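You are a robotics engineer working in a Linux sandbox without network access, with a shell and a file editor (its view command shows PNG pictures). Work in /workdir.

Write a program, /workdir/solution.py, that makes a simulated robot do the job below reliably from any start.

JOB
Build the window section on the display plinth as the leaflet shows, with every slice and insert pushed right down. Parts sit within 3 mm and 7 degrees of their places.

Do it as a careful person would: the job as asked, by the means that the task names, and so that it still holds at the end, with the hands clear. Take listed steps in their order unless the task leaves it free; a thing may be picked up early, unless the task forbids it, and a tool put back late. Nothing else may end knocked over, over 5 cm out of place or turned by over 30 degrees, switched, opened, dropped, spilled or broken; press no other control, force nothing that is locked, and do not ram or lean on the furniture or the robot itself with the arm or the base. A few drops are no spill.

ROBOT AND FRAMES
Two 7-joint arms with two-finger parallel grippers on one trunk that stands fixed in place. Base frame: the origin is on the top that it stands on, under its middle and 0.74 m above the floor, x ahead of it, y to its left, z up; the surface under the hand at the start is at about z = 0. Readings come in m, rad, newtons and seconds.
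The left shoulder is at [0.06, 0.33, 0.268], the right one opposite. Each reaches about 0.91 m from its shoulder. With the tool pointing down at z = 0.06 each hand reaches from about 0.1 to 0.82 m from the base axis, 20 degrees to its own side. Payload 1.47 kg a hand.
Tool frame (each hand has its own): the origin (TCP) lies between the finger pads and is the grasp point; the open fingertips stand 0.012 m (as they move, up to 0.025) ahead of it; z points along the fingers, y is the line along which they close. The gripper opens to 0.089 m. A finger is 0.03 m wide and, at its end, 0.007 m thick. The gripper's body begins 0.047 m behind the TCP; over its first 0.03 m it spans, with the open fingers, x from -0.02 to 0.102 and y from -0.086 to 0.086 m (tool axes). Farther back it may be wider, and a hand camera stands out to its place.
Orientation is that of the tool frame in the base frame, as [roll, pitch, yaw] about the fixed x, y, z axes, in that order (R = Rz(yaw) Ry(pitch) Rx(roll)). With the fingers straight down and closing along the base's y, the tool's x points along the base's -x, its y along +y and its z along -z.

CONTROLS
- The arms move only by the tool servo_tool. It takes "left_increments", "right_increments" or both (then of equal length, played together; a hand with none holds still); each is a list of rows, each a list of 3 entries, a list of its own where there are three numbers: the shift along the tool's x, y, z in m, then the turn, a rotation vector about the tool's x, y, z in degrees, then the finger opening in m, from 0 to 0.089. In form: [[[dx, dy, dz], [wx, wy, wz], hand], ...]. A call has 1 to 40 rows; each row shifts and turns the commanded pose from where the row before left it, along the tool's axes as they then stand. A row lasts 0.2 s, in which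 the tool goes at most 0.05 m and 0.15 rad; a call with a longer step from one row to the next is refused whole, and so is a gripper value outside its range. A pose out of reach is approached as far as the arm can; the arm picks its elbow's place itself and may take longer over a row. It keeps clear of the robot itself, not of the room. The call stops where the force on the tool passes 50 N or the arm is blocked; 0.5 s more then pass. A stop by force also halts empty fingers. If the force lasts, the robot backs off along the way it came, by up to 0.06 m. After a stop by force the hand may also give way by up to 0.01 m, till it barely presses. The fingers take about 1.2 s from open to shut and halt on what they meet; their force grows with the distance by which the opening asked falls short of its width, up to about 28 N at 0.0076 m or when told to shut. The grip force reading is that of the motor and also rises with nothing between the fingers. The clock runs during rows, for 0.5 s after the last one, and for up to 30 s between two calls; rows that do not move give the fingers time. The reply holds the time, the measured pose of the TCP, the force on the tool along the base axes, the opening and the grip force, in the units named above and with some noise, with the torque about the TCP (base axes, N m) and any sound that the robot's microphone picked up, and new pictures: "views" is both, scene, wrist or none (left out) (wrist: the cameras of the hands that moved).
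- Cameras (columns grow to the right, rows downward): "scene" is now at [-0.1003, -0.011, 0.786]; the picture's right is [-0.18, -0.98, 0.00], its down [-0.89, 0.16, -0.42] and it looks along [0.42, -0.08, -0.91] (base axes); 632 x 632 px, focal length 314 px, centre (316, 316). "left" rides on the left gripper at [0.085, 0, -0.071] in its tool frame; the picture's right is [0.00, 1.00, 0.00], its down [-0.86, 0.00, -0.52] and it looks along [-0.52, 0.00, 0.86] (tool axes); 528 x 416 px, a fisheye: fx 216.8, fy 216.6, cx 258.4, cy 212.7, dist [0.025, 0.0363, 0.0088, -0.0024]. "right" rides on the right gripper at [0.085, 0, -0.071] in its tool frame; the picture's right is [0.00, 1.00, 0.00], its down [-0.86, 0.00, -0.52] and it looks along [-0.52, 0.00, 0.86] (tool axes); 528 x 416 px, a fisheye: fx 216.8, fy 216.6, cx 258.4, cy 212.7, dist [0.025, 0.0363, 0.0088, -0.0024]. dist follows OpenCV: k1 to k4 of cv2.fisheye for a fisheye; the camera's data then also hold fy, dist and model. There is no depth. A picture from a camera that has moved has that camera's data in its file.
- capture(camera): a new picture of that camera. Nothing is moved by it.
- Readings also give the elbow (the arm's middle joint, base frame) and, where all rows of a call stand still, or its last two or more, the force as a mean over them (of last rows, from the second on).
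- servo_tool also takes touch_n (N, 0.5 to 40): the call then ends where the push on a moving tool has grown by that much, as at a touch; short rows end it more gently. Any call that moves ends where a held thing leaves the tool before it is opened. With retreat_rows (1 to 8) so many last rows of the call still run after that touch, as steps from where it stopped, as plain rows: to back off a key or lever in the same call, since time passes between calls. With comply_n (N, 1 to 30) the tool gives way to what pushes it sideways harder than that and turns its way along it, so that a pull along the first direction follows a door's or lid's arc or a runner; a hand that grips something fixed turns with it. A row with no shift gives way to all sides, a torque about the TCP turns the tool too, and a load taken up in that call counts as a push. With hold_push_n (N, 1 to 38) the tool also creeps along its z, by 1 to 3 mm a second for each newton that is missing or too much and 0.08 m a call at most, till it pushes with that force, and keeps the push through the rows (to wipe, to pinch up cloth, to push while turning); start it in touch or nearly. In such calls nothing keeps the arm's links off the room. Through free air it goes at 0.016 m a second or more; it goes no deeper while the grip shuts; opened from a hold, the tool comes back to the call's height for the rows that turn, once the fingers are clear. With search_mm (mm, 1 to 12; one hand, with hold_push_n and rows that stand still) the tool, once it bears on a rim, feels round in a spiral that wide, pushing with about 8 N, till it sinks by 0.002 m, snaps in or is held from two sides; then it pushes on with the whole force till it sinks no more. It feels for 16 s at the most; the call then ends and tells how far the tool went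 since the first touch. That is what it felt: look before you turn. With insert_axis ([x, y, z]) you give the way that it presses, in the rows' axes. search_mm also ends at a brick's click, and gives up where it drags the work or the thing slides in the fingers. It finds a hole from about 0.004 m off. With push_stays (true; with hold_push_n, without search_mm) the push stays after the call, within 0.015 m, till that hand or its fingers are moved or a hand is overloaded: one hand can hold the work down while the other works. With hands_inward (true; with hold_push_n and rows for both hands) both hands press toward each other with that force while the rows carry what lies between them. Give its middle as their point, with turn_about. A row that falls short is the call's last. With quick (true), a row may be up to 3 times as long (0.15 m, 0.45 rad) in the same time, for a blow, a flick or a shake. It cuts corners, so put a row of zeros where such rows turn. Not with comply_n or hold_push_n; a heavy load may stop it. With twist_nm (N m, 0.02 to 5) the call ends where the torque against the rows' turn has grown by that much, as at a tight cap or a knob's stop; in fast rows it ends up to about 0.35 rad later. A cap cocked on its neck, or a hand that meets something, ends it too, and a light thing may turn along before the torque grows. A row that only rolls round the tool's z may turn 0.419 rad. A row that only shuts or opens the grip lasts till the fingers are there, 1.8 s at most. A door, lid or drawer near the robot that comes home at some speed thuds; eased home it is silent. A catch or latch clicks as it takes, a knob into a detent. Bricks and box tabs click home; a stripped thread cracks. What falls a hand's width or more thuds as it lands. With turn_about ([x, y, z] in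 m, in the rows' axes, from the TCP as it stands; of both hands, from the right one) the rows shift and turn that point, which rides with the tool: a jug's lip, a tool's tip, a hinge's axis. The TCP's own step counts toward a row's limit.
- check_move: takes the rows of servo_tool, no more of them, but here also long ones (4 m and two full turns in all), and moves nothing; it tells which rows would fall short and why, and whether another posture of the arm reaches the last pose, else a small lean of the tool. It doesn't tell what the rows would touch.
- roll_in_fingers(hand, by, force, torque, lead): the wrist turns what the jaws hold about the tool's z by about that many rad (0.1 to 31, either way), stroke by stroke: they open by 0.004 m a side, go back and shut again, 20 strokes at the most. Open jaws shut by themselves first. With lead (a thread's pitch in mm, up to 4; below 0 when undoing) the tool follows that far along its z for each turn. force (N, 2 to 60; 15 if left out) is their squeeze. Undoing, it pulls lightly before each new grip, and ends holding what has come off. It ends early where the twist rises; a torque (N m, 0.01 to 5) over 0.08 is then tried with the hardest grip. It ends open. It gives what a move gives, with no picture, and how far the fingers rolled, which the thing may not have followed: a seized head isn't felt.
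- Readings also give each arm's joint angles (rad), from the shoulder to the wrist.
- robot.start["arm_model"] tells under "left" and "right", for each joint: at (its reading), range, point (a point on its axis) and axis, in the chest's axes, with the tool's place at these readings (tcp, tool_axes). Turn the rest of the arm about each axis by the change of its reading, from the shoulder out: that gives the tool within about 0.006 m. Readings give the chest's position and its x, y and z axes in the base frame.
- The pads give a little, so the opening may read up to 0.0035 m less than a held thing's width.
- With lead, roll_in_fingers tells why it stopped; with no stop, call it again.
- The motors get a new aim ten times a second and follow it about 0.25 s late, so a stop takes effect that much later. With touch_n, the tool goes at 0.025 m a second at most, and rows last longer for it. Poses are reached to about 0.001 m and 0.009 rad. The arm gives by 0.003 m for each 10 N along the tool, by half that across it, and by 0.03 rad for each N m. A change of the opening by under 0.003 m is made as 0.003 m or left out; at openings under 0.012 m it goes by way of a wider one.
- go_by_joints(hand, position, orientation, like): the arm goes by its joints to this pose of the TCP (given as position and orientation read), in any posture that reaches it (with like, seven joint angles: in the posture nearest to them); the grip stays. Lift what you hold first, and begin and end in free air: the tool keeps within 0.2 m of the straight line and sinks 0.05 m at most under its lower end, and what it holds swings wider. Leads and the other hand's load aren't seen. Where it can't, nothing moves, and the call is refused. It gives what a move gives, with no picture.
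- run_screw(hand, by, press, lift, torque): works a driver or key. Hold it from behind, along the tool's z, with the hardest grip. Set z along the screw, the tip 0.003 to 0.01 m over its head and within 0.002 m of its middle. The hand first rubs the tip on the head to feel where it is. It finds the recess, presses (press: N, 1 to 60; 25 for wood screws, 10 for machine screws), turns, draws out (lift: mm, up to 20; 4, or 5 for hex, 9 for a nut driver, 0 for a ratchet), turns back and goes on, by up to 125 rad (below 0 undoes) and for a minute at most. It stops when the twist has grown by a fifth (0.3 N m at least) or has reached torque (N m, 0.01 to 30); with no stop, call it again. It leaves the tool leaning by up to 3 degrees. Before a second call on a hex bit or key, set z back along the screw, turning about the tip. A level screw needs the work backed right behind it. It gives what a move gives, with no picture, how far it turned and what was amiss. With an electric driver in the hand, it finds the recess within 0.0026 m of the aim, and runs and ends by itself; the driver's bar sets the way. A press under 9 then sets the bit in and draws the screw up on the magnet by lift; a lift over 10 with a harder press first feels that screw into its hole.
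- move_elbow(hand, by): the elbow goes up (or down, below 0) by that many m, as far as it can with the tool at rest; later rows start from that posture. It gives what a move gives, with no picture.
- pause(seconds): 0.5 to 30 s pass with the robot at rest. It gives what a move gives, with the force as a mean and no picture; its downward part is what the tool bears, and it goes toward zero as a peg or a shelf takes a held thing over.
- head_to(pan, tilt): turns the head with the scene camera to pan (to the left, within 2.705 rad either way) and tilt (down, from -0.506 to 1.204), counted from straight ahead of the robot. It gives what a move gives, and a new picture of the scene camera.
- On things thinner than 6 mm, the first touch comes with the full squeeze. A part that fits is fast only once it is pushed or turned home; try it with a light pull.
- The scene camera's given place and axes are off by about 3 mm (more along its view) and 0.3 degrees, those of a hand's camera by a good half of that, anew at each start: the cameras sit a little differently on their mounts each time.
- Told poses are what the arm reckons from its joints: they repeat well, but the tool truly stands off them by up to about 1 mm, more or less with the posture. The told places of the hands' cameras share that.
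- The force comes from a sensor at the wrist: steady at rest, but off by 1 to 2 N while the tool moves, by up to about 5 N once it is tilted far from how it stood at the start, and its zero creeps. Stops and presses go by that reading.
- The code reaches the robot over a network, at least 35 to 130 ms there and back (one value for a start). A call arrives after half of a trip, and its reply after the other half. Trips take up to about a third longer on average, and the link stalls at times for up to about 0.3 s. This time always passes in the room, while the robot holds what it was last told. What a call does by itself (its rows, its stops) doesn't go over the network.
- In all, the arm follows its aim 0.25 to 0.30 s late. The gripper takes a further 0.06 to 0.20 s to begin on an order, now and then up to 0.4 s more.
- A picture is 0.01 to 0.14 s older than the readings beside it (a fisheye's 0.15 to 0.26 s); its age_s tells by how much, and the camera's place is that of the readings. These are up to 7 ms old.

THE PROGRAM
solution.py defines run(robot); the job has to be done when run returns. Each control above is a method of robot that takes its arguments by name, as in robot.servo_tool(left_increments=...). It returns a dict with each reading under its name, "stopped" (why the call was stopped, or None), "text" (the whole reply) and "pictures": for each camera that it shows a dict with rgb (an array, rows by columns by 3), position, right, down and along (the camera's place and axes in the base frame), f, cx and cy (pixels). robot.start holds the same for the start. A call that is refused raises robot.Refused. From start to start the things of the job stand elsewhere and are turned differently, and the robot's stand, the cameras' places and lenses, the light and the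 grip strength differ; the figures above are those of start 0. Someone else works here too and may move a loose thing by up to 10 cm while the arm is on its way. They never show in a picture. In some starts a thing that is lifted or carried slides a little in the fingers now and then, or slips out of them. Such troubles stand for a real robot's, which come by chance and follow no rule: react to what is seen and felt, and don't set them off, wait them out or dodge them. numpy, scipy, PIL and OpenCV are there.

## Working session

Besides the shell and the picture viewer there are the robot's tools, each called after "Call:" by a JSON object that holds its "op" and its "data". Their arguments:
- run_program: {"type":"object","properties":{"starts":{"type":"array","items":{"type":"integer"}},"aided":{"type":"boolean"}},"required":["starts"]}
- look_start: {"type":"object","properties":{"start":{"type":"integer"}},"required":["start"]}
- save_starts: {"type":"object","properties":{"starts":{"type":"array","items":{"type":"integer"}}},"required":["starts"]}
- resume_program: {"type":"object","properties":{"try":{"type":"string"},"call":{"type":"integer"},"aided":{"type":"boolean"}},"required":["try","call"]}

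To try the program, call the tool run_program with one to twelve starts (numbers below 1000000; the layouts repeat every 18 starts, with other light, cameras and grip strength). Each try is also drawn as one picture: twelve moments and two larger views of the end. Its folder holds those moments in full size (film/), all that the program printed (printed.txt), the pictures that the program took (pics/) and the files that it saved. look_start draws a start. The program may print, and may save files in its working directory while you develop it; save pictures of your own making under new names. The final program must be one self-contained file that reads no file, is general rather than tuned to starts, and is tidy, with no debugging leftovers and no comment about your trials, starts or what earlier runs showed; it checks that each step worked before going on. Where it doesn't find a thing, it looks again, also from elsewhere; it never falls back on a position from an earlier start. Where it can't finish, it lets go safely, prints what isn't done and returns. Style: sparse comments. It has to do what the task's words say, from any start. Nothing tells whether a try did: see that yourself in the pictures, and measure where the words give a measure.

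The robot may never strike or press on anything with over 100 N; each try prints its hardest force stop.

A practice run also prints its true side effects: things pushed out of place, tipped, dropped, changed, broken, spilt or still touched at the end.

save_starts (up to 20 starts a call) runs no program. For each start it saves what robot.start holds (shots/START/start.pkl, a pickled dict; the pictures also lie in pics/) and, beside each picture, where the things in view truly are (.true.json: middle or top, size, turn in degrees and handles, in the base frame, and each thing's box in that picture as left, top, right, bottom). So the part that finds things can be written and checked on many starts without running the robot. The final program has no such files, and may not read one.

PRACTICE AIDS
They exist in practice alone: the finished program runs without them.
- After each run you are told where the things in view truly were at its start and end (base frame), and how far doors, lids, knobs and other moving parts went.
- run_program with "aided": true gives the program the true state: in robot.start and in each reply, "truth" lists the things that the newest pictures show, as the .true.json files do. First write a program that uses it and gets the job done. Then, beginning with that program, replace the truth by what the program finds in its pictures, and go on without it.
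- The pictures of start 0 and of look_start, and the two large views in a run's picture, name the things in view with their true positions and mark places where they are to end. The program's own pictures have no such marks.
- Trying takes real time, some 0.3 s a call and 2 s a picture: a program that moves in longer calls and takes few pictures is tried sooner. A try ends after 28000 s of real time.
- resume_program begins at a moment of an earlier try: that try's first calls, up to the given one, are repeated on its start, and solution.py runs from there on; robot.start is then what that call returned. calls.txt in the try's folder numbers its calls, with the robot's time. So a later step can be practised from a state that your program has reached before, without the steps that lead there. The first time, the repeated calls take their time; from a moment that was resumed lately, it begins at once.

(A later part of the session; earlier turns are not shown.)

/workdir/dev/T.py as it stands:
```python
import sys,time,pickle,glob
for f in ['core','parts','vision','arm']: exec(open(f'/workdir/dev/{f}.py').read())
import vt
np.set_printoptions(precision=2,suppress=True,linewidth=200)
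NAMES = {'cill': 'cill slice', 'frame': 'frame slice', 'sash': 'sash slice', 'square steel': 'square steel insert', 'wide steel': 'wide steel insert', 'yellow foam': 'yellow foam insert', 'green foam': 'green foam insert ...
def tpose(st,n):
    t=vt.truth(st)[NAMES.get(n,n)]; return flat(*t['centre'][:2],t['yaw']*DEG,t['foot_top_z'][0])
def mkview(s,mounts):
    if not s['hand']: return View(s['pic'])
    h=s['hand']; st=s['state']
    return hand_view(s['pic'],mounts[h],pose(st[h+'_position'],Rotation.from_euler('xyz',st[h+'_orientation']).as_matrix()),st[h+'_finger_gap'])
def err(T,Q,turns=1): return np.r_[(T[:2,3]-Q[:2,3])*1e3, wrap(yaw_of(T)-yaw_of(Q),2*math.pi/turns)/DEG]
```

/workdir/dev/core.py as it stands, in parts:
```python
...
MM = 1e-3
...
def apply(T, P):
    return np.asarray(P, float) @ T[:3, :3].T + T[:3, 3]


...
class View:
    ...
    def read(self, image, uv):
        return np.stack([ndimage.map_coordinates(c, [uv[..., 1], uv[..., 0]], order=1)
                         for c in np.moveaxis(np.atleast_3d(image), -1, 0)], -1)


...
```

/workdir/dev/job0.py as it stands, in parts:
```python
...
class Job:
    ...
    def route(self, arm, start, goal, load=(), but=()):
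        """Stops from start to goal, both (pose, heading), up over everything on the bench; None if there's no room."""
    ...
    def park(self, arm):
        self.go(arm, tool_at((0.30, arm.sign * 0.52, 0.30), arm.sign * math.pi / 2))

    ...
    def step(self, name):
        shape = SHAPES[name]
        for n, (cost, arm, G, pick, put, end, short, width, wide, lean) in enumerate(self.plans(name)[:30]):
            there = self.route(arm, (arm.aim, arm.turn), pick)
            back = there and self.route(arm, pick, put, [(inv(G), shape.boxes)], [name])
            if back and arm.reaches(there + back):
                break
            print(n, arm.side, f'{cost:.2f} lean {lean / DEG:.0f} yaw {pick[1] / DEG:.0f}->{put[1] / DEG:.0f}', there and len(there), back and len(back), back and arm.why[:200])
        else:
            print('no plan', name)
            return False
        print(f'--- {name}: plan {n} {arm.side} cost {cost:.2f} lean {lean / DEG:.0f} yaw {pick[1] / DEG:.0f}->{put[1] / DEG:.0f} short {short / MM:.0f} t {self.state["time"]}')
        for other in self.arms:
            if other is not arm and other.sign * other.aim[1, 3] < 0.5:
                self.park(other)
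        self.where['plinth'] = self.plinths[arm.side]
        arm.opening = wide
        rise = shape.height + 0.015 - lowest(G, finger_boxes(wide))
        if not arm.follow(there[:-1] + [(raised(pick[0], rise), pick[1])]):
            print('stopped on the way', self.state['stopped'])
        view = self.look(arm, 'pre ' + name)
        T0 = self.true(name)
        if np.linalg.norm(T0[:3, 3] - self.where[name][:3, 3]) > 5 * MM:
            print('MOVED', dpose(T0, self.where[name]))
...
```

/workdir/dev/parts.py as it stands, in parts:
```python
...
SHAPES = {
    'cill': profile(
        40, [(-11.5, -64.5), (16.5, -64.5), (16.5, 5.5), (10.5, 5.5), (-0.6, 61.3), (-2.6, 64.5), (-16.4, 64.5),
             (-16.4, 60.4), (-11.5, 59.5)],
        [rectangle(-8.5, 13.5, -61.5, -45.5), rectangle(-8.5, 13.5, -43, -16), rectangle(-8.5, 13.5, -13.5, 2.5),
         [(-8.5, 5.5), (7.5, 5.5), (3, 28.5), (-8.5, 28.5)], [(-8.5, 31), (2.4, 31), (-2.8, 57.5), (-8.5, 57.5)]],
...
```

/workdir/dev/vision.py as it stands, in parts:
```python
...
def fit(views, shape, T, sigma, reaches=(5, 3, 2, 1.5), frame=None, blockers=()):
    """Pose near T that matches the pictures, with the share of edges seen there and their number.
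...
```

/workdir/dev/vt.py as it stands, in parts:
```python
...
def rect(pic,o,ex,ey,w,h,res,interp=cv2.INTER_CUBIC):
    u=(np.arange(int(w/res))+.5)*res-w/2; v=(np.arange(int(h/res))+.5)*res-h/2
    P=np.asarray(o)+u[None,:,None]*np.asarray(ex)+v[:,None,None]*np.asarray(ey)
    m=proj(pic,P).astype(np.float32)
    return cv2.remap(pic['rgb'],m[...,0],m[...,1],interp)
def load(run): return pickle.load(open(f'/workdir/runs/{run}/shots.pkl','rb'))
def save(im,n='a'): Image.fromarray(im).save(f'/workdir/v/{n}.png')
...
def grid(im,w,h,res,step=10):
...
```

Call:
{"op": "run_program", "data": {"starts": [0], "aided": true}}

```text
start 0: the program ran to its end; ended at 93 s after 82 calls; force stops 0; side effects: none; picture: runs/012_start0/film.png
truly, at the start (base frame, m): cill slice middle [0.3, 0.052, 0.02], turned -63.0 degrees; frame slice middle [0.193, -0.376, 0.025], turned 104.0 degrees; sash slice middle [0.066, 0.163, 0.03], turned -20.0 degrees; bead slice middle [0.306, -0.45, 0.045], turned -81.0 degrees; glazing slice middle [0.381, -0.364, 0.038], turned -142.0 degrees; square steel insert middle [0.401, -0.465, 0.037], turned 31.0 degrees; wide steel insert middle [0.353, 0.256, 0.042], turned -18.0 degrees; yellow foam insert middle [0.416, -0.071, 0.04], turned 3.0 degrees; green foam insert middle [0.418, -0.113, 0.045], turned 3.0 degrees; blue glazing bridge middle [0.421, -0.153, 0.052], turned -87.0 degrees; display plinth middle [0.26, -0.15, 0.016], turned -90.0 degrees; insert holder middle [0.418, -0.113, 0.011], turned -87.0 degrees; leaflet middle [0.584, -0.181, 0.133], turned -94.0 degrees
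truly, at the end (base frame, m): cill slice middle [0.267, -0.055, 0.038], turned -90.0 degrees; frame slice middle [0.193, -0.376, 0.025], turned 104.0 degrees; sash slice middle [0.066, 0.163, 0.03], turned -20.0 degrees; bead slice middle [0.306, -0.45, 0.045], turned -81.0 degrees; glazing slice middle [0.381, -0.364, 0.038], turned -142.0 degrees; square steel insert middle [0.401, -0.465, 0.037], turned 31.0 degrees; wide steel insert middle [0.353, 0.256, 0.042], turned -18.0 degrees; yellow foam insert middle [0.416, -0.071, 0.04], turned 3.0 degrees; green foam insert middle [0.418, -0.113, 0.045], turned 3.0 degrees; blue glazing bridge middle [0.421, -0.153, 0.052], turned -87.0 degrees
n 30 yaw -256->-90 3 5 right hand would fall short: row 16, 17, 18 (row 16: the arm would meet the other arm; short by 0.056 m and 0.559 rad; no clear posture reaches the last pose from here; it does with the tool turned by
9 left 1.81 lean 0 yaw 104->270 3 3 left hand would fall short: row 4, 5, 6, 7, 8 (row 4: the arm is stretched; short by 0.019 m and 0.07 rad; another posture of the arm reaches the last pose)
10 right 2.07 lean 30 yaw -76->-270 3 5 right hand would fall short: row 3, 4, 5, 6, 15 (row 3: the arm would meet the robot's body; short by 0.011 m and 0.035 rad; another posture of the arm reaches the last pose)
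11 left 2.33 lean 0 yaw 284->90 3 3 left hand would fall short: row 5, 6, 7, 8, 9 (row 5: the arm is stretched; short by 0.019 m and 0.105 rad; another posture of the arm reaches the last pose)
12 left 2.33 lean -15 yaw 104->270 3 3 left hand would fall short: row 5, 6, 9, 10, 11, 12, 13 (row 5: the arm would meet the other arm; short by 0.07 m and 0.0 rad; another posture of the arm reaches the last pose)
13 left 2.59 lean 15 yaw 104->270 3 3 left hand would fall short: row 4, 5, 6, 7, 8, 9 (row 4: the arm is stretched; short by 0.077 m and 0.297 rad; another posture of the arm reaches the last pose)
14 left 2.85 lean -15 yaw 284->90 3 3 left hand would fall short: row 5, 6, 7, 8, 9, 10 (row 5: the arm is stretched; short by 0.075 m and 0.401 rad; another posture of the arm reaches the last pose)
15 left 2.86 lean -30 yaw 104->270 3 3 left hand would fall short: row 6, 7, 9, 10, 11, 12, 13, 14 (row 6: the arm would meet the other arm; short by 0.094 m and 0.0 rad; another posture of the arm reaches the last pose)
16 left 3.11 lean 15 yaw 284->90 3 3 left hand would fall short: row 6, 7 (row 6: the arm would meet the other arm; short by 0.074 m and 0.0 rad; another posture of the arm reaches the last pose)
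17 left 3.37 lean -30 yaw 284->90 3 3 left hand would fall short: row 4, 5, 6, 7, 8, 9, 10, 11, 12, 13, 14, 15 (row 4: the arm is stretched; short by 0.025 m and 0.14 rad; another posture of the arm reaches the last pose)
18 left 3.38 lean 30 yaw 104->270 3 3 left hand would fall short: row 4, 5, 6, 7, 8, 9, 10 (row 4: the arm is stretched; short by 0.03 m and 0.122 rad; another posture of the arm reaches the last pose)
19 left 3.94 lean 30 yaw 284->90 3 3 left hand would fall short: row 5, 6, 7, 8 (row 5: the arm would meet the other arm; short by 0.026 m and 0.157 rad; another posture of the arm reaches the last pose)
no plan frame
```

```bash
cd /workdir/dev; python - <<'EOF'
s=open('job0.py').read()
blk="""        for other in self.arms:
            if other is not arm and other.sign * other.aim[1, 3] < 0.5:
                self.park(other)
"""
s=s.replace(blk,"")
s=s.replace("""            there = self.route(arm, (arm.aim, arm.turn), pick)
""","".join("    "+l+"\n" for l in blk.splitlines())+"""            there = self.route(arm, (arm.aim, arm.turn), pick)
""")
open('job0.py','w').write(s)
EOF
cat core.py parts.py vision.py arm.py job0.py > ../solution.py
```

```text
(no output)
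```

Call:
{"op": "run_program", "data": {"starts": [0], "aided": true}}

```text
start 0: the program ran to its end; ended at 470 s after 361 calls; force stops 0; side effects: cut sash is still touched; picture: runs/013_start0/film.png
truly, at the start (base frame, m): cill slice middle [0.3, 0.052, 0.02], turned -63.0 degrees; frame slice middle [0.193, -0.376, 0.025], turned 104.0 degrees; sash slice middle [0.066, 0.163, 0.03], turned -20.0 degrees; bead slice middle [0.306, -0.45, 0.045], turned -81.0 degrees; glazing slice middle [0.381, -0.364, 0.038], turned -142.0 degrees; square steel insert middle [0.401, -0.465, 0.037], turned 31.0 degrees; wide steel insert middle [0.353, 0.256, 0.042], turned -18.0 degrees; yellow foam insert middle [0.416, -0.071, 0.04], turned 3.0 degrees; green foam insert middle [0.418, -0.113, 0.045], turned 3.0 degrees; blue glazing bridge middle [0.421, -0.153, 0.052], turned -87.0 degrees; display plinth middle [0.26, -0.15, 0.016], turned -90.0 degrees; insert holder middle [0.418, -0.113, 0.011], turned -87.0 degrees; leaflet middle [0.584, -0.181, 0.133], turned -94.0 degrees
truly, at the end (base frame, m): cill slice middle [0.268, -0.054, 0.038], turned -90.0 degrees; frame slice middle [0.237, -0.117, 0.048], turned -91.0 degrees; sash slice middle [0.301, -0.511, 0.294], turned 17.0 degrees; bead slice middle [0.306, -0.45, 0.045], turned -81.0 degrees; glazing slice middle [0.418, -0.389, 0.038], turned -69.0 degrees; square steel insert middle [0.444, -0.52, 0.015], turned 36.0 degrees; wide steel insert middle [0.224, -0.159, 0.06], turned -90.0 degrees; yellow foam insert middle [0.103, -0.092, 0.006], turned -30.0 degrees; green foam insert middle [0.414, -0.001, 0.045], turned 3.0 degrees; blue glazing bridge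 middle [0.417, -0.044, 0.052], turned -87.0 degrees
] 
  press   3.0 [ 0.76  0.68 -2.74 -0.09  0.11  0.31] F [-0.3  0.  -0.6] 
  press  -1.0 [ 0.86  0.58  1.36 -0.09  0.11  0.31] F [-0.7 -0.2 -0.6] 
  press  -5.0 [ 0.56  0.88  4.86 -0.09  0.11  0.31] F [-0.2 -0.3 -0.7] 
truth [-106.  157.  -13.    0.    0.    3.] 2 [0.005, 0.099]
--- bead: plan 0 right cost 0.46 lean 0 yaw -171->-180 short 15 t 417.4
pre fit [ 0.48  2.26 -0.   -0.    0.   -0.09] 0.04 73
grip False None 0.0683 27.8 [-0.3 -0.2  0.7]
lift True None held [-0.07 -0.11  0.45  0.06 -0.2  -0.03] 0.12 73 vs truth [ -1.01  -0.26 127.33  -0.2    0.06   0.03] 0.0683
hover True None held [ 1.37  0.01  1.23 -0.01  1.27  0.01] 0.08 73 vs truth [-271.08  -60.76  117.07    1.04    0.02   -9.29] 0.0683
host [0. 0. 0. 0. 0. 0.] 0.0 0
settled [ 0.08 -0.67 -0.12 -0.23  0.12 -0.21] F [-0.5 -0.1 -0.4]
  h  94.0 [-0.12 -0.57 93.88 -0.23  0.12 -0.21] F [-0.4  0.1 -0.6]  
  h  88.0 [ 0.08 -0.27 88.28 -0.23  0.12 -0.21] F [ 0.  -0.3 -0.5]  
  h  82.0 [ 0.32 -0.67 82.48 -0.23  0.   -0.21] F [-0.1 -0.2 -0.6]  
  h  76.0 [ 0.18 -0.27 76.18 -0.23  0.12 -0.21] F [-0.2  0.1 -0.7]  
  h  70.0 [ 0.51 -0.57 69.98 -0.23  0.   -0.21] F [-0.2 -0.4 -0.6]  
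  h  64.0 [ 0.11 -0.37 64.08 -0.23  0.   -0.21] F [-0.3 -0.5 -0.5]  
  h  58.0 [ 0.08 -0.27 58.58 -0.23  0.12 -0.21] F [-0.4 -0.4 -0.4]  
  h  52.0 [ 0.52 -0.67 51.68 -0.23  0.   -0.21] F [-0.9 -0.3 -0.3]  
  h  46.0 [ 0.22 -0.97 45.68 -0.23  0.   -0.21] F [-0.7 -0.1 -0.6]  
  h  40.0 [ 0.12 -0.77 40.48 -0.23  0.   -0.21] F [-0.5 -0.4 -0.7]  
  h  34.0 [ 0.12 -0.77 33.98 -0.23  0.   -0.21] F [-0.5 -0.5 -0.8]  
  h  28.0 [-0.62 -0.47 28.28 -0.23  0.12 -0.21] F [-0.8 -0.3 -0.5]  
  h  22.0 [ 0.12 -0.87 22.18 -0.23  0.   -0.21] F [-0.1  0.1 -1. ]  
  h  16.0 [-0.52 -0.57 16.38 -0.23  0.12 -0.21] F [-0.2  0.  -0.6]  
  h  15.0 [ 0.02 -0.77 14.88 -0.23  0.   -0.21] F [-0.3 -0.4 -0.8]  
time: 451.6; left_position: [0.2981, 0.5209, 0.2973]; left_o 
after [-0.   -1.06  0.93  0.45 -0.02 -0.16] 0.17 73 truth [300.  46. -18.   0.   0.   9.] 0 [0.0, 0.09]
  press  16.0 [  0.01   0.17 -16.54   0.02  -0.23   0.21] F [-0.1 -0.3 -0.3] 
  press  12.0 [  0.11   0.07 -12.14  -0.09  -0.23   0.21] F [-0.2 -0.2 -0.4] 
  press   8.0 [ 0.01  0.07 -8.54  0.02 -0.23  0.21] F [ 0.1 -0.5 -0.4] 
  press   4.0 [ 0.01  0.17 -4.54 -0.09 -0.23  0.21] F [-0.3 -0.3 -0.7] 
  press   0.0 [-0.29  0.57 -0.14  0.02 -0.23  0.21] F [-0.2  0.1 -0.9] 
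  press  -4.0 [-0.29  0.17  2.86  0.09 -0.11  0.09] F [-1. -1.  3.] 
truth [300.  46. -18.   0.   0.   9.] 0 [0.0, 0.09]
```

```bash
cd /workdir; grep -v '^  h \|^  press' runs/013_start0/printed.txt | cut -c1-220 | head -70; grep -n -A45 -- '--- sash' runs/013_start0/printed.txt | grep '  h ' | head -30
```

```text
left 5 [-1.1  -0.58  0.    0.    0.01 -0.17] [0.82 0.56 0.64]
right 5 [-0.34 -0.21  0.    0.    0.02 -0.07] [ 0.14 -0.67  1.53]
--- cill: plan 0 left cost 0.03 lean 0 yaw 207->180 short 0 t 55.8
pre fit [-1.06 -0.2  -0.27  0.    0.   -0.51] 0.83 505
grip True None 0.0281 27.8 [ 0.3  0.3 -0.1]
lift True None held [-0.3  -0.16  0.27  0.12 -0.03  0.39] 0.85 460 vs truth [-1.04 -0.67 -0.35 -0.03 -0.07  0.21] 0.0281
hover True None held [-0.12  0.08 -0.24  0.01  0.01 -0.05] 0.84 460 vs truth [-0.99 -1.3  -0.43 -0.08 -0.17 -0.26] 0.0281
host [-0.03 -0.42 -0.38  0.    0.    0.16] 0.86 408
settled [ 0.39  0.19  0.56 -0.08 -0.17 -0.25] F [ 0.3  0.4 -0.7]
time: 79.8; left_position: [0.2533, -0.0567, 0.0604]; left_o ['stopped', 'text', 'time', 'chest position', 'chest axes', 'head pan, tilt', 'truth', 'pictures', 'arm_model']
after [-0.13 -0.27 -0.89 -0.07  0.36  0.19] 0.82 502 truth [-95.   7.  -0.   0.   0.   0.] 0 [0.018, 0.058]
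0 right 0.15 lean 0 yaw -256->-90 3 5 right hand would fall short: row 7, 8 (row 7: joint 2, 4 at its end (1 is at the shoulder); short by 0.043 m and 0.0 rad; another posture of the arm reaches the last pose)
1 right 0.46 lean 0 yaw -76->-270 3 5 right hand would fall short: row 4, 5 (row 4: joint 2, 4 at its end (1 is at the shoulder); short by 0.043 m and 0.0 rad; another posture of the arm reaches the last pose)
2 right 0.67 lean -15 yaw -256->-90 3 5 right hand would fall short: row 8, 9 (row 8: joint 2, 4 at its end (1 is at the shoulder); short by 0.076 m and 0.0 rad; another posture of the arm reaches the last pose)
--- frame: plan 3 right cost 0.94 lean 15 yaw -256->-90 short 0 t 87.7
pre fit [-0.78  0.67 -0.1   0.   -0.    0.21] 0.91 593
grip True None 0.0698 27.3 [-0.2 -0.3  0.3]
lift True None held [ 0.2  -0.08  0.17  0.02 -0.23  0.05] 0.84 550 vs truth [-0.05  0.6  -0.07 -0.   -0.18  0.16] 0.0698
hover True None held [-0.33 -0.5   0.36 -0.02  0.11 -0.05] 0.85 571 vs truth [ 0.66 -0.7   0.32 -0.06  0.05  0.3 ] 0.0698
host [ 0.    0.3   0.    0.   -0.   -0.06] 0.35 15
settled [-0.63  0.23  0.12 -0.06  0.05 -0.11] F [-0.6 -0.5 -0.5]
time: 116.0; left_position: [0.2996, 0.5209, 0.2986]; left_o 
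after [-6.06 -1.56  7.1   1.76  1.38  1.63] 0.25 512 truth [-29. -23.  -3.   0.   0.   3.] 10 [0.015, 0.08]
0 left 0.06 lean 0 yaw 160->90 5 3 left hand would fall short: row 9, 10 (row 9: the arm would meet the robot's body; short by 0.057 m and 0.0 rad; another posture of the arm reaches the last pose)
1 left 0.59 lean -15 yaw 160->90 5 3 left hand would fall short: row 9, 10 (row 9: the arm would meet the robot's body; short by 0.069 m and 0.0 rad; another posture of the arm reaches the last pose)
--- sash: plan 2 right cost 0.71 lean 0 yaw -20->-90 short 0 t 124.3
pre fit [-0.82 -0.25  0.04  0.    0.    0.06] 0.87 534
grip True None 0.0679 27.5 [-0.2 -0.9  1.3]
lift True None held [-0.04 -0.11  0.33 -0.15  0.01  0.14] 0.78 495 vs truth [-0.08  0.16 -0.09  0.15  0.01 -0.08] 0.0679
hover True None held [-0.35 -0.08  0.24  0.08  0.09  0.07] 0.81 508 vs truth [ 0.3   0.2  -0.32 -0.17  0.1  -0.11] 0.0679
host [0. 0. 0. 0. 0. 0.] 0.0 36
settled [-0.45 -0.62 -0.63 -0.11  0.04 -0.1 ] F [-0.4 -0.7 -0.7]
time: 150.0; left_position: [0.2996, 0.5209, 0.2986]; left_o 
after [ 0.45  1.47  4.4   1.04 -2.41  0.95] 0.14 510 truth [ 22. -42.   7.   0.   0.  -6.] 49 [0.025, 0.133]
--- square steel: plan 0 right cost 0.03 lean 0 yaw -149->-180 short 0 t 153.2
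MOVED [  5.1  -67.23   0.     0.     0.     5.  ]
--- square steel: plan 0 right cost 0.03 lean 0 yaw -144->-180 short 0 t 157.0
stopped on the way None
pre fit [ 1.08  2.4  -0.   -0.   -0.    2.43] 0.15 233
grip False None 0.0679 28.4 [-0.5 -0.4 -0.8]
lift True None held [ 0.87 -0.43 -2.4   0.35  2.77  0.01] 0.16 234 vs truth [  5.57   0.97 130.     0.34  -2.77  -0.  ] 0.0679
hover True None held [ 3.87  0.02 -1.67  0.02  0.31  0.16] 0.12 233 vs truth [ 78.67 453.1   74.27  -0.16  -0.16 -36.15] 0.0679
host [-1.58 -1.32  0.09  0.   -0.    0.2 ] 0.2 337
settled [-0.71  0.38  0.2  -0.11  0.11  0.3 ] F [-0.4 -0.4 -0.9]
time: 182.4; left_position: [0.2996, 0.5209, 0.2986]; left_o 
after [ 2.33  2.66 -0.99 -0.39  0.53  0.38] 0.16 152 truth [370. 184. -18.   0.   0. 126.] 90 [0.0, 0.031]
--- wide steel: plan 0 left cost 0.06 lean 0 yaw 162->90 short 0 t 189.9
pre fit [-0.96 -0.78 -0.05 -0.   -0.    0.22] 0.76 272
grip True None 0.032 27.8 [0.  0.2 0. ]
lift True None held [-1.26  0.05  1.32  0.09  0.34 -0.31] 0.76 242 vs truth [-1.02 -0.49 -1.17 -0.08 -0.05  0.52] 0.032
hover True None held [ 0.98  0.36 -0.38 -0.14 -0.09  0.16] 0.78 249 vs truth [-0.23 -1.13 -1.18 -0.11 -0.19 -0.06] 0.032
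host [ 1.    1.66  0.01 -0.    0.    0.02] 0.12 344
settled [ 0.87 -0.71  0.42 -0.11 -0.19  0.01] F [ 0.2  0.6 -1.5]
time: 222.6; left_position: [0.2236, -0.1579, 0.105]; left_o 
after [ 0.15 -0.07 -1.14 -0.02  0.42 -0.54] 0.82 178 truth [  9. -36.  -0.   0.   0.   0.] 0 [0.018, 0.102]
--- yellow foam: plan 0 right cost 0.83 lean 0 yaw -177->-90 short 20 t 231.4
stopped on the way None
MOVED [ 4.93 55.82  0.    0.    0.    0.  ]
--- yellow foam: plan 0 right cost 0.78 lean 0 yaw -177->-90 short 20 t 235.8
stopped on the way None
MOVED [-3.06 56.24  0.    0.    0.    0.  ]
--- yellow foam: plan 0 left cost 0.71 lean 0 yaw 183->90 short 20 t 242.5
pre fit [ 0.12  0.12  0.   -0.01  0.16 -0.5 ] 0.2 155
grip True None 0.0101 3.5 [0.1 0.4 0. ]
lift True None held [-0.02  0.05  0.52 -0.01 -0.64  0.02] 0.06 103 vs truth [-0.32 -0.11 -0.62 -0.02  0.64 -0.02] 0.0101
hover True None held [-2.86 -0.09  5.13 -0.7  -4.74 -0.02] 0.38 97 vs truth [-8.68 -1.01 -4.85 -0.94  4.22 -0.12] 0.0101
host [ 2.46 -2.38 -0.23  0.    0.   -0.29] 0.46 194
settled [-0.59 -0.26 -0.5  -0.17  0.11  0.35] F [-0.5  0.8  1.2]
time: 269.7; left_position: [0.2096, -0.1004, 0.1201]; left_ 
after [0. 0. 0. 0. 0. 0.] 0.0 89 truth [ -58. -157.  -18.    0.    0.   60.] 90 [0.0, 0.013]
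38-  h  50.0 [-1.1   0.47 53.4   0.19  0.39 -0.04] F [-2.  -2.6  6.5]  
39-  h  44.0 [-2.2   1.78 52.43  0.59  0.79 -0.1 ] F [-5.1 -7.1 19. ]  
52-  h  50.0 [-0.61  0.19 50.1  -0.11  0.12  0.19] F [-0.5 -0.5 -0.8]  
53-  h  44.0 [-0.51  0.18 43.6  -0.11  0.11  0.3 ] F [-0.7 -0.3 -0.7]  
54-  h  38.0 [-0.31  0.59 38.3  -0.11  0.12  0.19] F [-0.5 -0.4 -0.8]  
55-  h  32.0 [-0.41  0.06 31.6  -0.23  0.12  0.24] F [-0.6 -0.3 -1. ]  
56-  h  26.0 [-0.11  0.69 26.1  -0.11  0.11  0.24] F [-0.3 -0.2 -0.9]  
57-  h  20.0 [ 1.57  0.79 22.6  -0.12 -0.29  0.3 ] F [ 0.5 -0.4  3. ]  
58-  h  14.0 [ 4.33  0.46 21.4  -0.75 -1.09  0.18] F [ 0.4 -2.8 12.5]  
68-  h  60.0 [ 0.56  0.09 60.52 -0.11 -0.19  0.01] F [ 0.4  0.5 -1.6]  
69-  h  54.0 [ 0.86 -0.01 54.72 -0.11 -0.19  0.01] F [ 0.2  0.4 -1.7]  
70-  h  48.0 [ 0.36 -0.11 48.82 -0.11 -0.19  0.01] F [ 0.4  0.5 -1.7]  
71-  h  42.0 [ 0.46  0.09 42.72 -0.11 -0.19  0.01] F [ 0.3  0.3 -1.6]  
72-  h  36.0 [ 0.76 -0.11 36.92 -0.11 -0.19  0.01] F [ 0.3  0.2 -1.7]  
73-  h  30.0 [ 0.26  0.29 30.52 -0.11 -0.19  0.01] F [ 0.1  0.5 -1.8]  
74-  h  24.0 [ 0.56  0.19 24.12 -0.11 -0.19  0.01] F [ 0.4  0.3 -1.6]  
75-  h  18.0 [ 0.46  0.09 18.02 -0.11 -0.19  0.01] F [ 0.3  0.5 -1.7]  
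76-  h  12.0 [ 0.26 -0.01 12.42 -0.11 -0.19  0.01] F [ 0.1  0.4 -1.8]  
```

View /workdir/runs/013_start0/film.png

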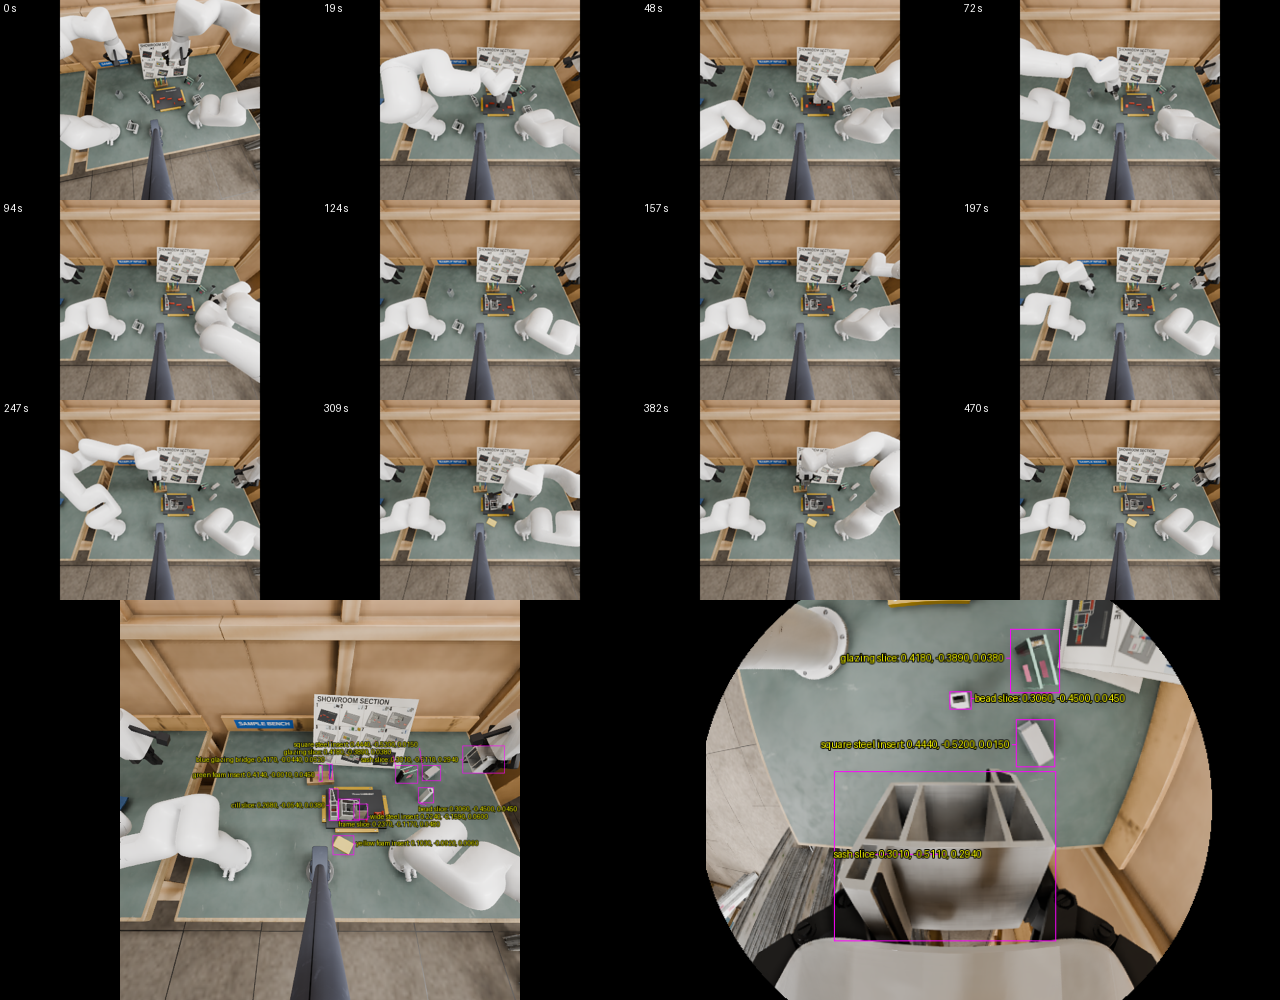

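```bash
cd /workdir; sed -n 6,42p runs/013_start0/printed.txt | cut -c1-200; cd dev; python - <<'EOF'
exec(open('T.py').read())
S=vt.load('013_start0')
print([ (i,s['tag']) for i,s in enumerate(S)])
ims=[s['pic']['rgb'] for s in S if s['tag'] in ('hover cill','after cill','hover frame','after frame')]
vt.save(np.vstack([np.hstack(ims[:2]),np.hstack(ims[2:])]))
EOF
```

```text
lift True None held [-0.3  -0.16  0.27  0.12 -0.03  0.39] 0.85 460 vs truth [-1.04 -0.67 -0.35 -0.03 -0.07  0.21] 0.0281
hover True None held [-0.12  0.08 -0.24  0.01  0.01 -0.05] 0.84 460 vs truth [-0.99 -1.3  -0.43 -0.08 -0.17 -0.26] 0.0281
host [-0.03 -0.42 -0.38  0.    0.    0.16] 0.86 408
settled [ 0.39  0.19  0.56 -0.08 -0.17 -0.25] F [ 0.3  0.4 -0.7]
  h   9.0 [ 0.49 -0.41  8.87 -0.08 -0.17 -0.25] F [ 0.1  0.2 -0.5]  
  h   3.0 [ 0.19 -0.41  2.97 -0.08 -0.17 -0.25] F [ 0.3  0.  -0.7]  
  h  -2.0 [ 0.69 -0.21 -0.33 -0.08 -0.17 -0.25] F [0.5 0.2 1.6]  
time: 79.8; left_position: [0.2533, -0.0567, 0.0604]; left_o ['stopped', 'text', 'time', 'chest position', 'chest axes', 'head pan, tilt', 'truth', 'pictures', 'arm_model']
after [-0.13 -0.27 -0.89 -0.07  0.36  0.19] 0.82 502 truth [-95.   7.  -0.   0.   0.   0.] 0 [0.018, 0.058]
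0 right 0.15 lean 0 yaw -256->-90 3 5 right hand would fall short: row 7, 8 (row 7: joint 2, 4 at its end (1 is at the shoulder); short by 0.043 m and 0.0 rad; another posture of the arm reaches the l
1 right 0.46 lean 0 yaw -76->-270 3 5 right hand would fall short: row 4, 5 (row 4: joint 2, 4 at its end (1 is at the shoulder); short by 0.043 m and 0.0 rad; another posture of the arm reaches the l
2 right 0.67 lean -15 yaw -256->-90 3 5 right hand would fall short: row 8, 9 (row 8: joint 2, 4 at its end (1 is at the shoulder); short by 0.076 m and 0.0 rad; another posture of the arm reaches the
--- frame: plan 3 right cost 0.94 lean 15 yaw -256->-90 short 0 t 87.7
pre fit [-0.78  0.67 -0.1   0.   -0.    0.21] 0.91 593
grip True None 0.0698 27.3 [-0.2 -0.3  0.3]
lift True None held [ 0.2  -0.08  0.17  0.02 -0.23  0.05] 0.84 550 vs truth [-0.05  0.6  -0.07 -0.   -0.18  0.16] 0.0698
hover True None held [-0.33 -0.5   0.36 -0.02  0.11 -0.05] 0.85 571 vs truth [ 0.66 -0.7   0.32 -0.06  0.05  0.3 ] 0.0698
host [ 0.    0.3   0.    0.   -0.   -0.06] 0.35 15
settled [-0.63  0.23  0.12 -0.06  0.05 -0.11] F [-0.6 -0.5 -0.5]
  h  40.0 [-0.23  0.53 40.32 -0.06  0.05 -0.11] F [-0.3 -0.2 -0.5]  
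  h  34.0 [-2.27  1.46 39.33  0.06  0.45  0.04] F [-1.6 -2.9 10. ]  
time: 116.0; left_position: [0.2996, 0.5209, 0.2986]; left_o 
after [-6.06 -1.56  7.1   1.76  1.38  1.63] 0.25 512 truth [-29. -23.  -3.   0.   0.   3.] 10 [0.015, 0.08]
0 left 0.06 lean 0 yaw 160->90 5 3 left hand would fall short: row 9, 10 (row 9: the arm would meet the robot's body; short by 0.057 m and 0.0 rad; another posture of the arm reaches the last pose)
1 left 0.59 lean -15 yaw 160->90 5 3 left hand would fall short: row 9, 10 (row 9: the arm would meet the robot's body; short by 0.069 m and 0.0 rad; another posture of the arm reaches the last pose)
--- sash: plan 2 right cost 0.71 lean 0 yaw -20->-90 short 0 t 124.3
pre fit [-0.82 -0.25  0.04  0.    0.    0.06] 0.87 534
grip True None 0.0679 27.5 [-0.2 -0.9  1.3]
lift True None held [-0.04 -0.11  0.33 -0.15  0.01  0.14] 0.78 495 vs truth [-0.08  0.16 -0.09  0.15  0.01 -0.08] 0.0679
hover True None held [-0.35 -0.08  0.24  0.08  0.09  0.07] 0.81 508 vs truth [ 0.3   0.2  -0.32 -0.17  0.1  -0.11] 0.0679
host [0. 0. 0. 0. 0. 0.] 0.0 36
settled [-0.45 -0.62 -0.63 -0.11  0.04 -0.1 ] F [-0.4 -0.7 -0.7]
  h  50.0 [-1.1   0.47 53.4   0.19  0.39 -0.04] F [-2.  -2.6  6.5]  
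  h  44.0 [-2.2   1.78 52.43  0.59  0.79 -0.1 ] F [-5.1 -7.1 19. ]  
time: 150.0; left_position: [0.2996, 0.5209, 0.2986]; left_o 
after [ 0.45  1.47  4.4   1.04 -2.41  0.95] 0.14 510 truth [ 22. -42.   7.   0.   0.  -6.] 49 [0.025, 0.133]
--- square steel: plan 0 right cost 0.03 lean 0 yaw -149->-180 short 0 t 153.2
[(0, 'calib'), (1, 'calib'), (2, 'calib'), (3, 'calib'), (4, 'calib'), (5, 'calib'), (6, 'calib'), (7, 'calib'), (8, 'calib'), (9, 'calib'), (10, 'pre cill'), (11, 'lift cill'), (12, 'hover cill'), (13, 'after cill'), (14, 'pre frame'), (15, 'lift frame'), (16, 'hover frame'), (17, 'after frame'), (18, 'pre sash'), (19, 'lift sash'), (20, 'hover sash'), (21, 'after sash'), (22, 'pre square steel'), (23, 'pre square steel'), (24, 'lift square steel'), (25, 'hover square steel'), (26, 'after square steel'), (27, 'pre wide steel'), (28, 'lift wide steel'), (29, 'hover wide steel'), (30, 'after wide steel'), (31, 'pre yellow foam'), (32, 'pre yellow foam'), (33, 'pre yellow foam'), (34, 'lift yellow foam'), (35, 'hover yellow foam'), (36, 'after yellow foam'), (37, 'pressed yellow foam'), (38, 'pre green foam'), (39, 'pre green foam'), (40, 'lift green foam'), (41, 'hover green foam'), (42, 'after green foam'), (43, 'pressed green foam'), (44, 'pre glazing'), (45, 'pre glazing'), (46, 'lift glazing'), (47, 'hover glazing'), (48, 'after glazing'), (49, 'pre bridge'), (50, 'pre bridge'), (51, 'lift bridge'), (52, 'hover bridge'), (53, 'after bridge'), (54, 'pressed bridge'), (55, 'pre bead'), (56, 'lift bead'), (57, 'hover bead'), (58, 'after bead'), (59, 'pressed bead')]
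```

View /workdir/v/a.png

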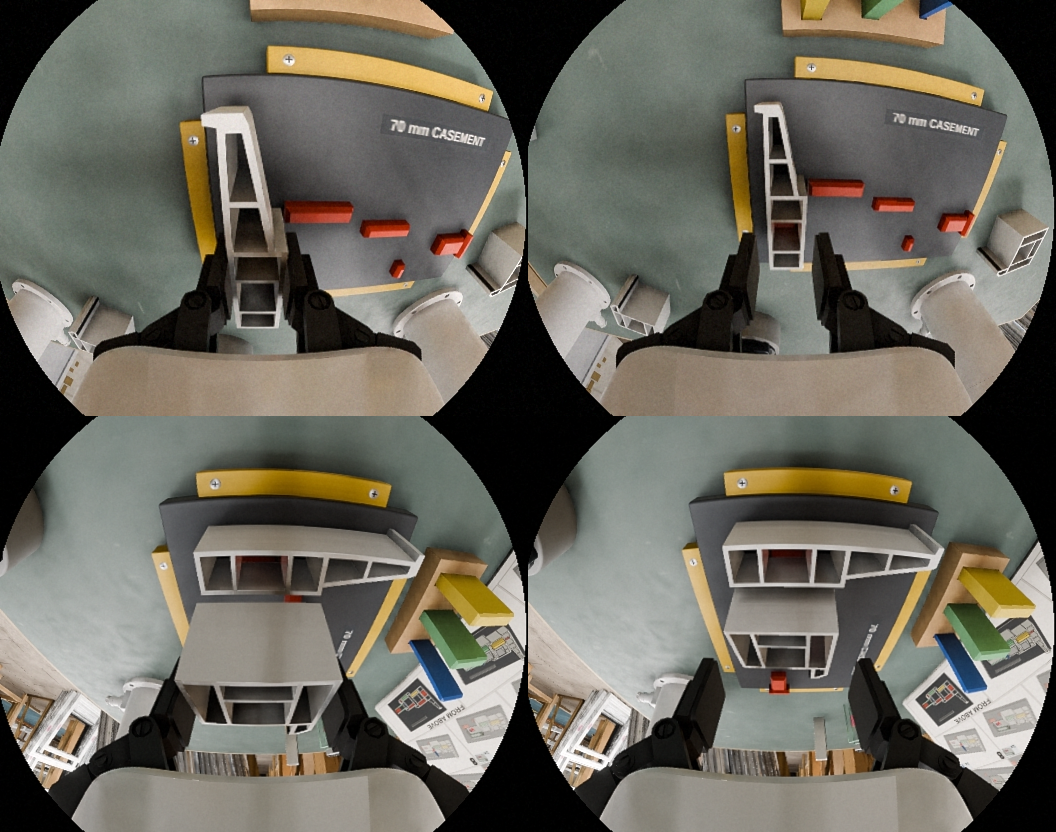

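```bash
cd /workdir/dev; python - <<'EOF'
exec(open('T.py').read())
S=vt.load('003_start1')
print([(i,s['tag']) for i,s in enumerate(S)])
EOF
```

```text
[(0, 'wide steel insert'), (1, 'wide steel insert'), (2, 'wide steel insert'), (3, 'wide steel insert'), (4, 'sash slice'), (5, 'sash slice'), (6, 'sash slice'), (7, 'sash slice'), (8, 'cill slice'), (9, 'cill slice'), (10, 'cill slice'), (11, 'cill slice'), (12, 'frame slice'), (13, 'frame slice'), (14, 'frame slice'), (15, 'frame slice'), (16, 'square steel insert'), (17, 'square steel insert'), (18, 'square steel insert'), (19, 'square steel insert'), (20, 'bead slice'), (21, 'bead slice'), (22, 'bead slice'), (23, 'bead slice'), (24, 'glazing slice'), (25, 'glazing slice'), (26, 'glazing slice'), (27, 'glazing slice'), (28, 'green foam insert'), (29, 'green foam insert'), (30, 'green foam insert'), (31, 'display plinth'), (32, 'display plinth'), (33, 'display plinth'), (34, 'display plinth')]
```

```bash
cd /workdir/dev; python - <<'EOF'
exec(open('T.py').read())
S=vt.load('003_start1')
rows=[]
for n,idx,c in (('sash',range(4,8),(-34,-22)),('sash',range(4,8),(33,20)),('frame',range(12,16),(27,21)),('bead',range(20,24),(0,8))):
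    sh=SHAPES[n]; ims=[]
    for i in idx:
        s=S[i]; v=View(s['pic'])
        T,q,k=fit([v],sh,tpose(1,n),[3*MM,3*MM,3*MM,1e-3,1e-3,.05],(8,5,3,2,1.5))
        w=h=0.03; res=0.0001
        im=vt.rect(s['pic'],apply(T,(c[0]*MM,c[1]*MM,sh.height)),T[:3,0],-T[:3,1],w,h,res)
        im=(255*(im/255.)**0.6).astype(np.uint8)
        im=vt.grid(im,w,h,res,5)
        ims.append(im[:300,:300])
    rows.append(np.hstack(ims))
vt.save(np.vstack(rows))
EOF
```

```text
(no output)
```

View /workdir/v/a.png

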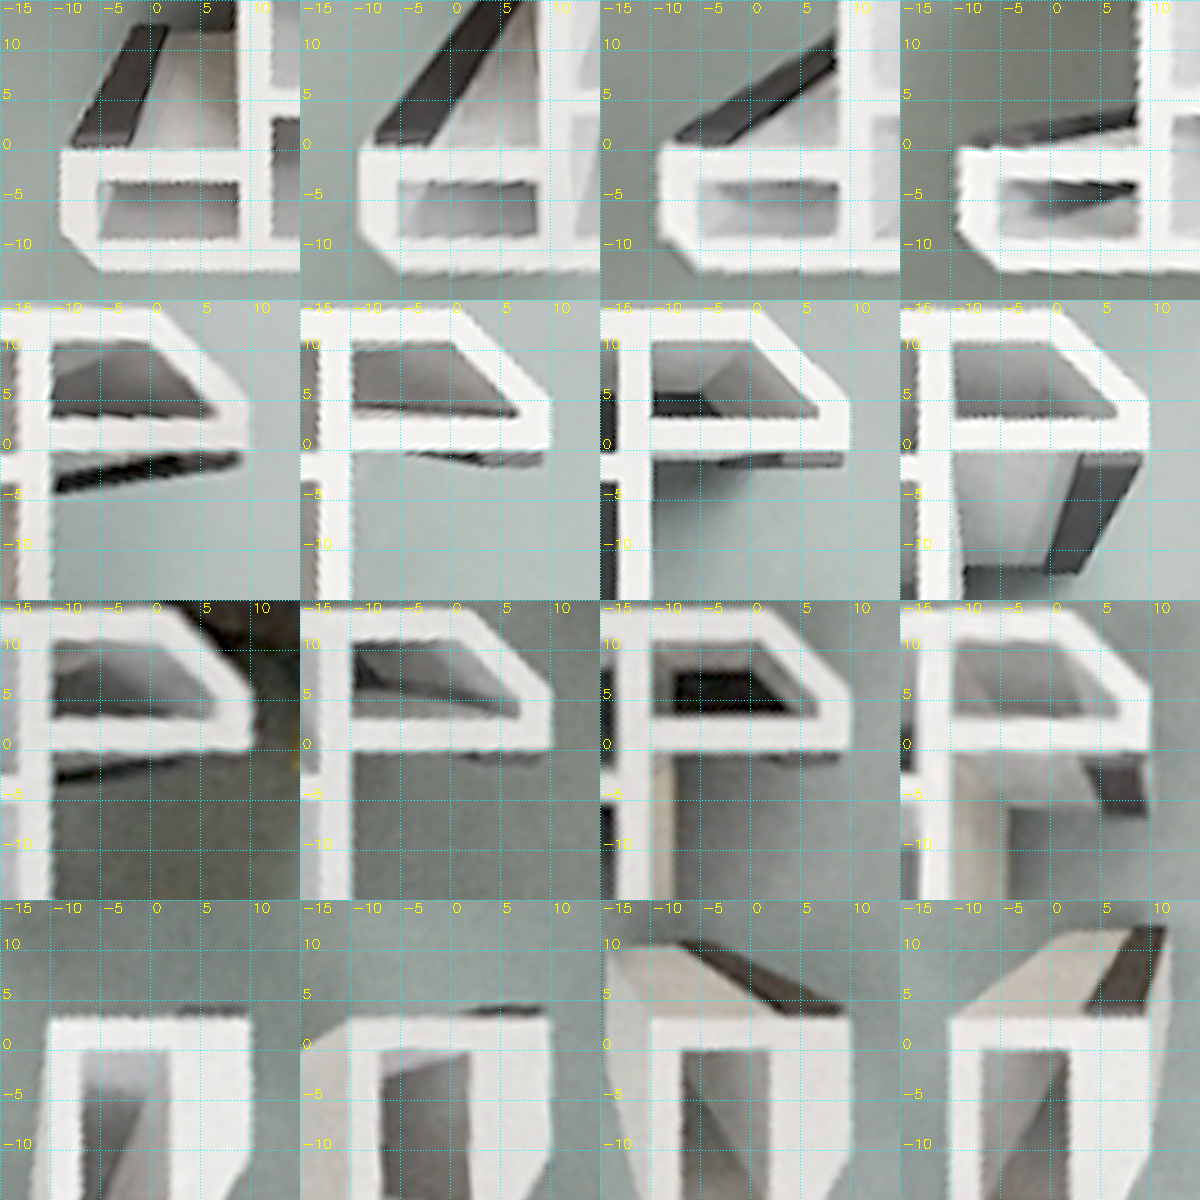

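```bash
cd /workdir/dev; python - <<'EOF'
exec(open('T.py').read())
S=vt.load('013_start0')
ims=[S[i]['pic']['rgb'] for i in (33,34,35,39)]
vt.save(np.vstack([np.hstack(ims[:2]),np.hstack(ims[2:])]))
EOF
sed -n '/--- green/,/--- bead/p' ../runs/013_start0/printed.txt | grep -v '^  h \|^  press' | cut -c1-200
```

```text
--- green foam: plan 0 right cost 0.99 lean 0 yaw -177->-90 short 20 t 290.4
MOVED [  1.87 112.06   0.     0.     0.     0.  ]
--- green foam: plan 0 right cost 0.82 lean 0 yaw -177->-90 short 20 t 294.7
pre fit [-2.43 -0.28  0.   -0.78  1.25 -0.38] 0.21 160
grip False None 0.0686 27.6 [-0.3 -0.5 -0.1]
lift True None held [-0.49  0.15  0.   -0.2  -1.2   0.05] 0.05 160 vs truth [ -3.27  -0.9  122.83  -0.2    1.2   -0.05] 0.0686
hover True None held [ 0.  0.  0. -0. -0.  0.] 0.0 160 vs truth [-224.58 -145.55   79.5     0.1     0.1    87.09] 0.0686
host [-0.93 -0.57 -0.    0.   -0.    0.46] 0.29 313
settled [-0.44  0.68  0.5   0.12  0.12  0.16] F [-0.5 -0.2 -0.3]
time: 320.2; left_position: [0.2981, 0.5209, 0.2973]; left_o 
after [0. 0. 0. 0. 0. 0.] 0.0 82 truth [-149.  154.  -13.    0.    0.   93.] 0 [0.005, 0.085]
truth [-149.  154.  -13.    0.    0.   93.] 0 [0.005, 0.085]
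--- glazing: plan 0 right cost 0.05 lean 0 yaw -142->-90 short 0 t 332.2
stopped on the way None
MOVED [-13.76  42.48   0.     0.     0.    73.  ]
--- glazing: plan 0 right cost 0.05 lean 0 yaw -69->-90 short 0 t 335.8
stopped on the way None
pre fit [ 0.56  1.74 -0.    0.    0.   -4.26] 0.2 321
grip False None 0.0686 27.6 [-0.4 -0.4  1.2]
lift True None held [-0.35 -0.77  1.72  1.05  1.07 -0.36] 0.08 321 vs truth [ -1.88  -3.79 126.68  -1.05   1.19   0.36] 0.0686
hover True None held [ 1.83 -0.15 -0.81 -0.04  3.6  -0.03] 0.04 298 vs truth [-230.74 -117.77   85.06    0.92    3.51  -20.66] 0.0686
host [0. 0. 0. 0. 0. 0.] 0.0 0
settled [-0.26 -0.21  0.1   0.23  0.    0.39] F [-0.2 -0.4 -0.1]
time: 367.8; left_position: [0.2981, 0.5209, 0.2973]; left_o 
after [-2.97 -2.18 -1.41  0.71 -1.06 -1.99] 0.08 215 truth [239. 158. -18.   0.   0.  21.] 0 [0.0, 0.075]
--- bridge: plan 0 right cost 0.18 lean 0 yaw -177->-180 short 6 t 371.7
MOVED [-109.06    1.71    0.      0.      0.      0.  ]
--- bridge: plan 0 right cost 0.20 lean 0 yaw -177->-180 short 6 t 376.1
pre fit [ 0.13  0.71 -0.   -0.28 -0.11 -0.11] 0.11 153
grip False None 0.0686 27.6 [-0.3 -0.2  0.4]
lift True None held [ 0.06  0.07 -0.02 -0.14  0.22  0.01] 0.02 153 vs truth [  0.97   0.71 123.12   0.22  -0.14  -0.01] 0.0686
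hover True None held [ 0. -0.  0.  0. -0.  0.] 0.0 153 vs truth [ 131.87 -198.02   94.     -0.06   -0.18   -2.87] 0.0683
host [0. 0. 0. 0. 0. 0.] 0.0 0
settled [ 0.74 -0.59 -0.1  -0.06 -0.18  0.21] F [ 0.  -0.6 -1. ]
time: 405.7; left_position: [0.2981, 0.5209, 0.2973]; left_o 
after [0. 0. 0. 0. 0. 0.] 0.0 81 truth [-106.  157.  -13.    0.    0.    3.] 2 [0.005, 0.099]
truth [-106.  157.  -13.    0.    0.    3.] 2 [0.005, 0.099]
--- bead: plan 0 right cost 0.46 lean 0 yaw -171->-180 short 15 t 417.4
```

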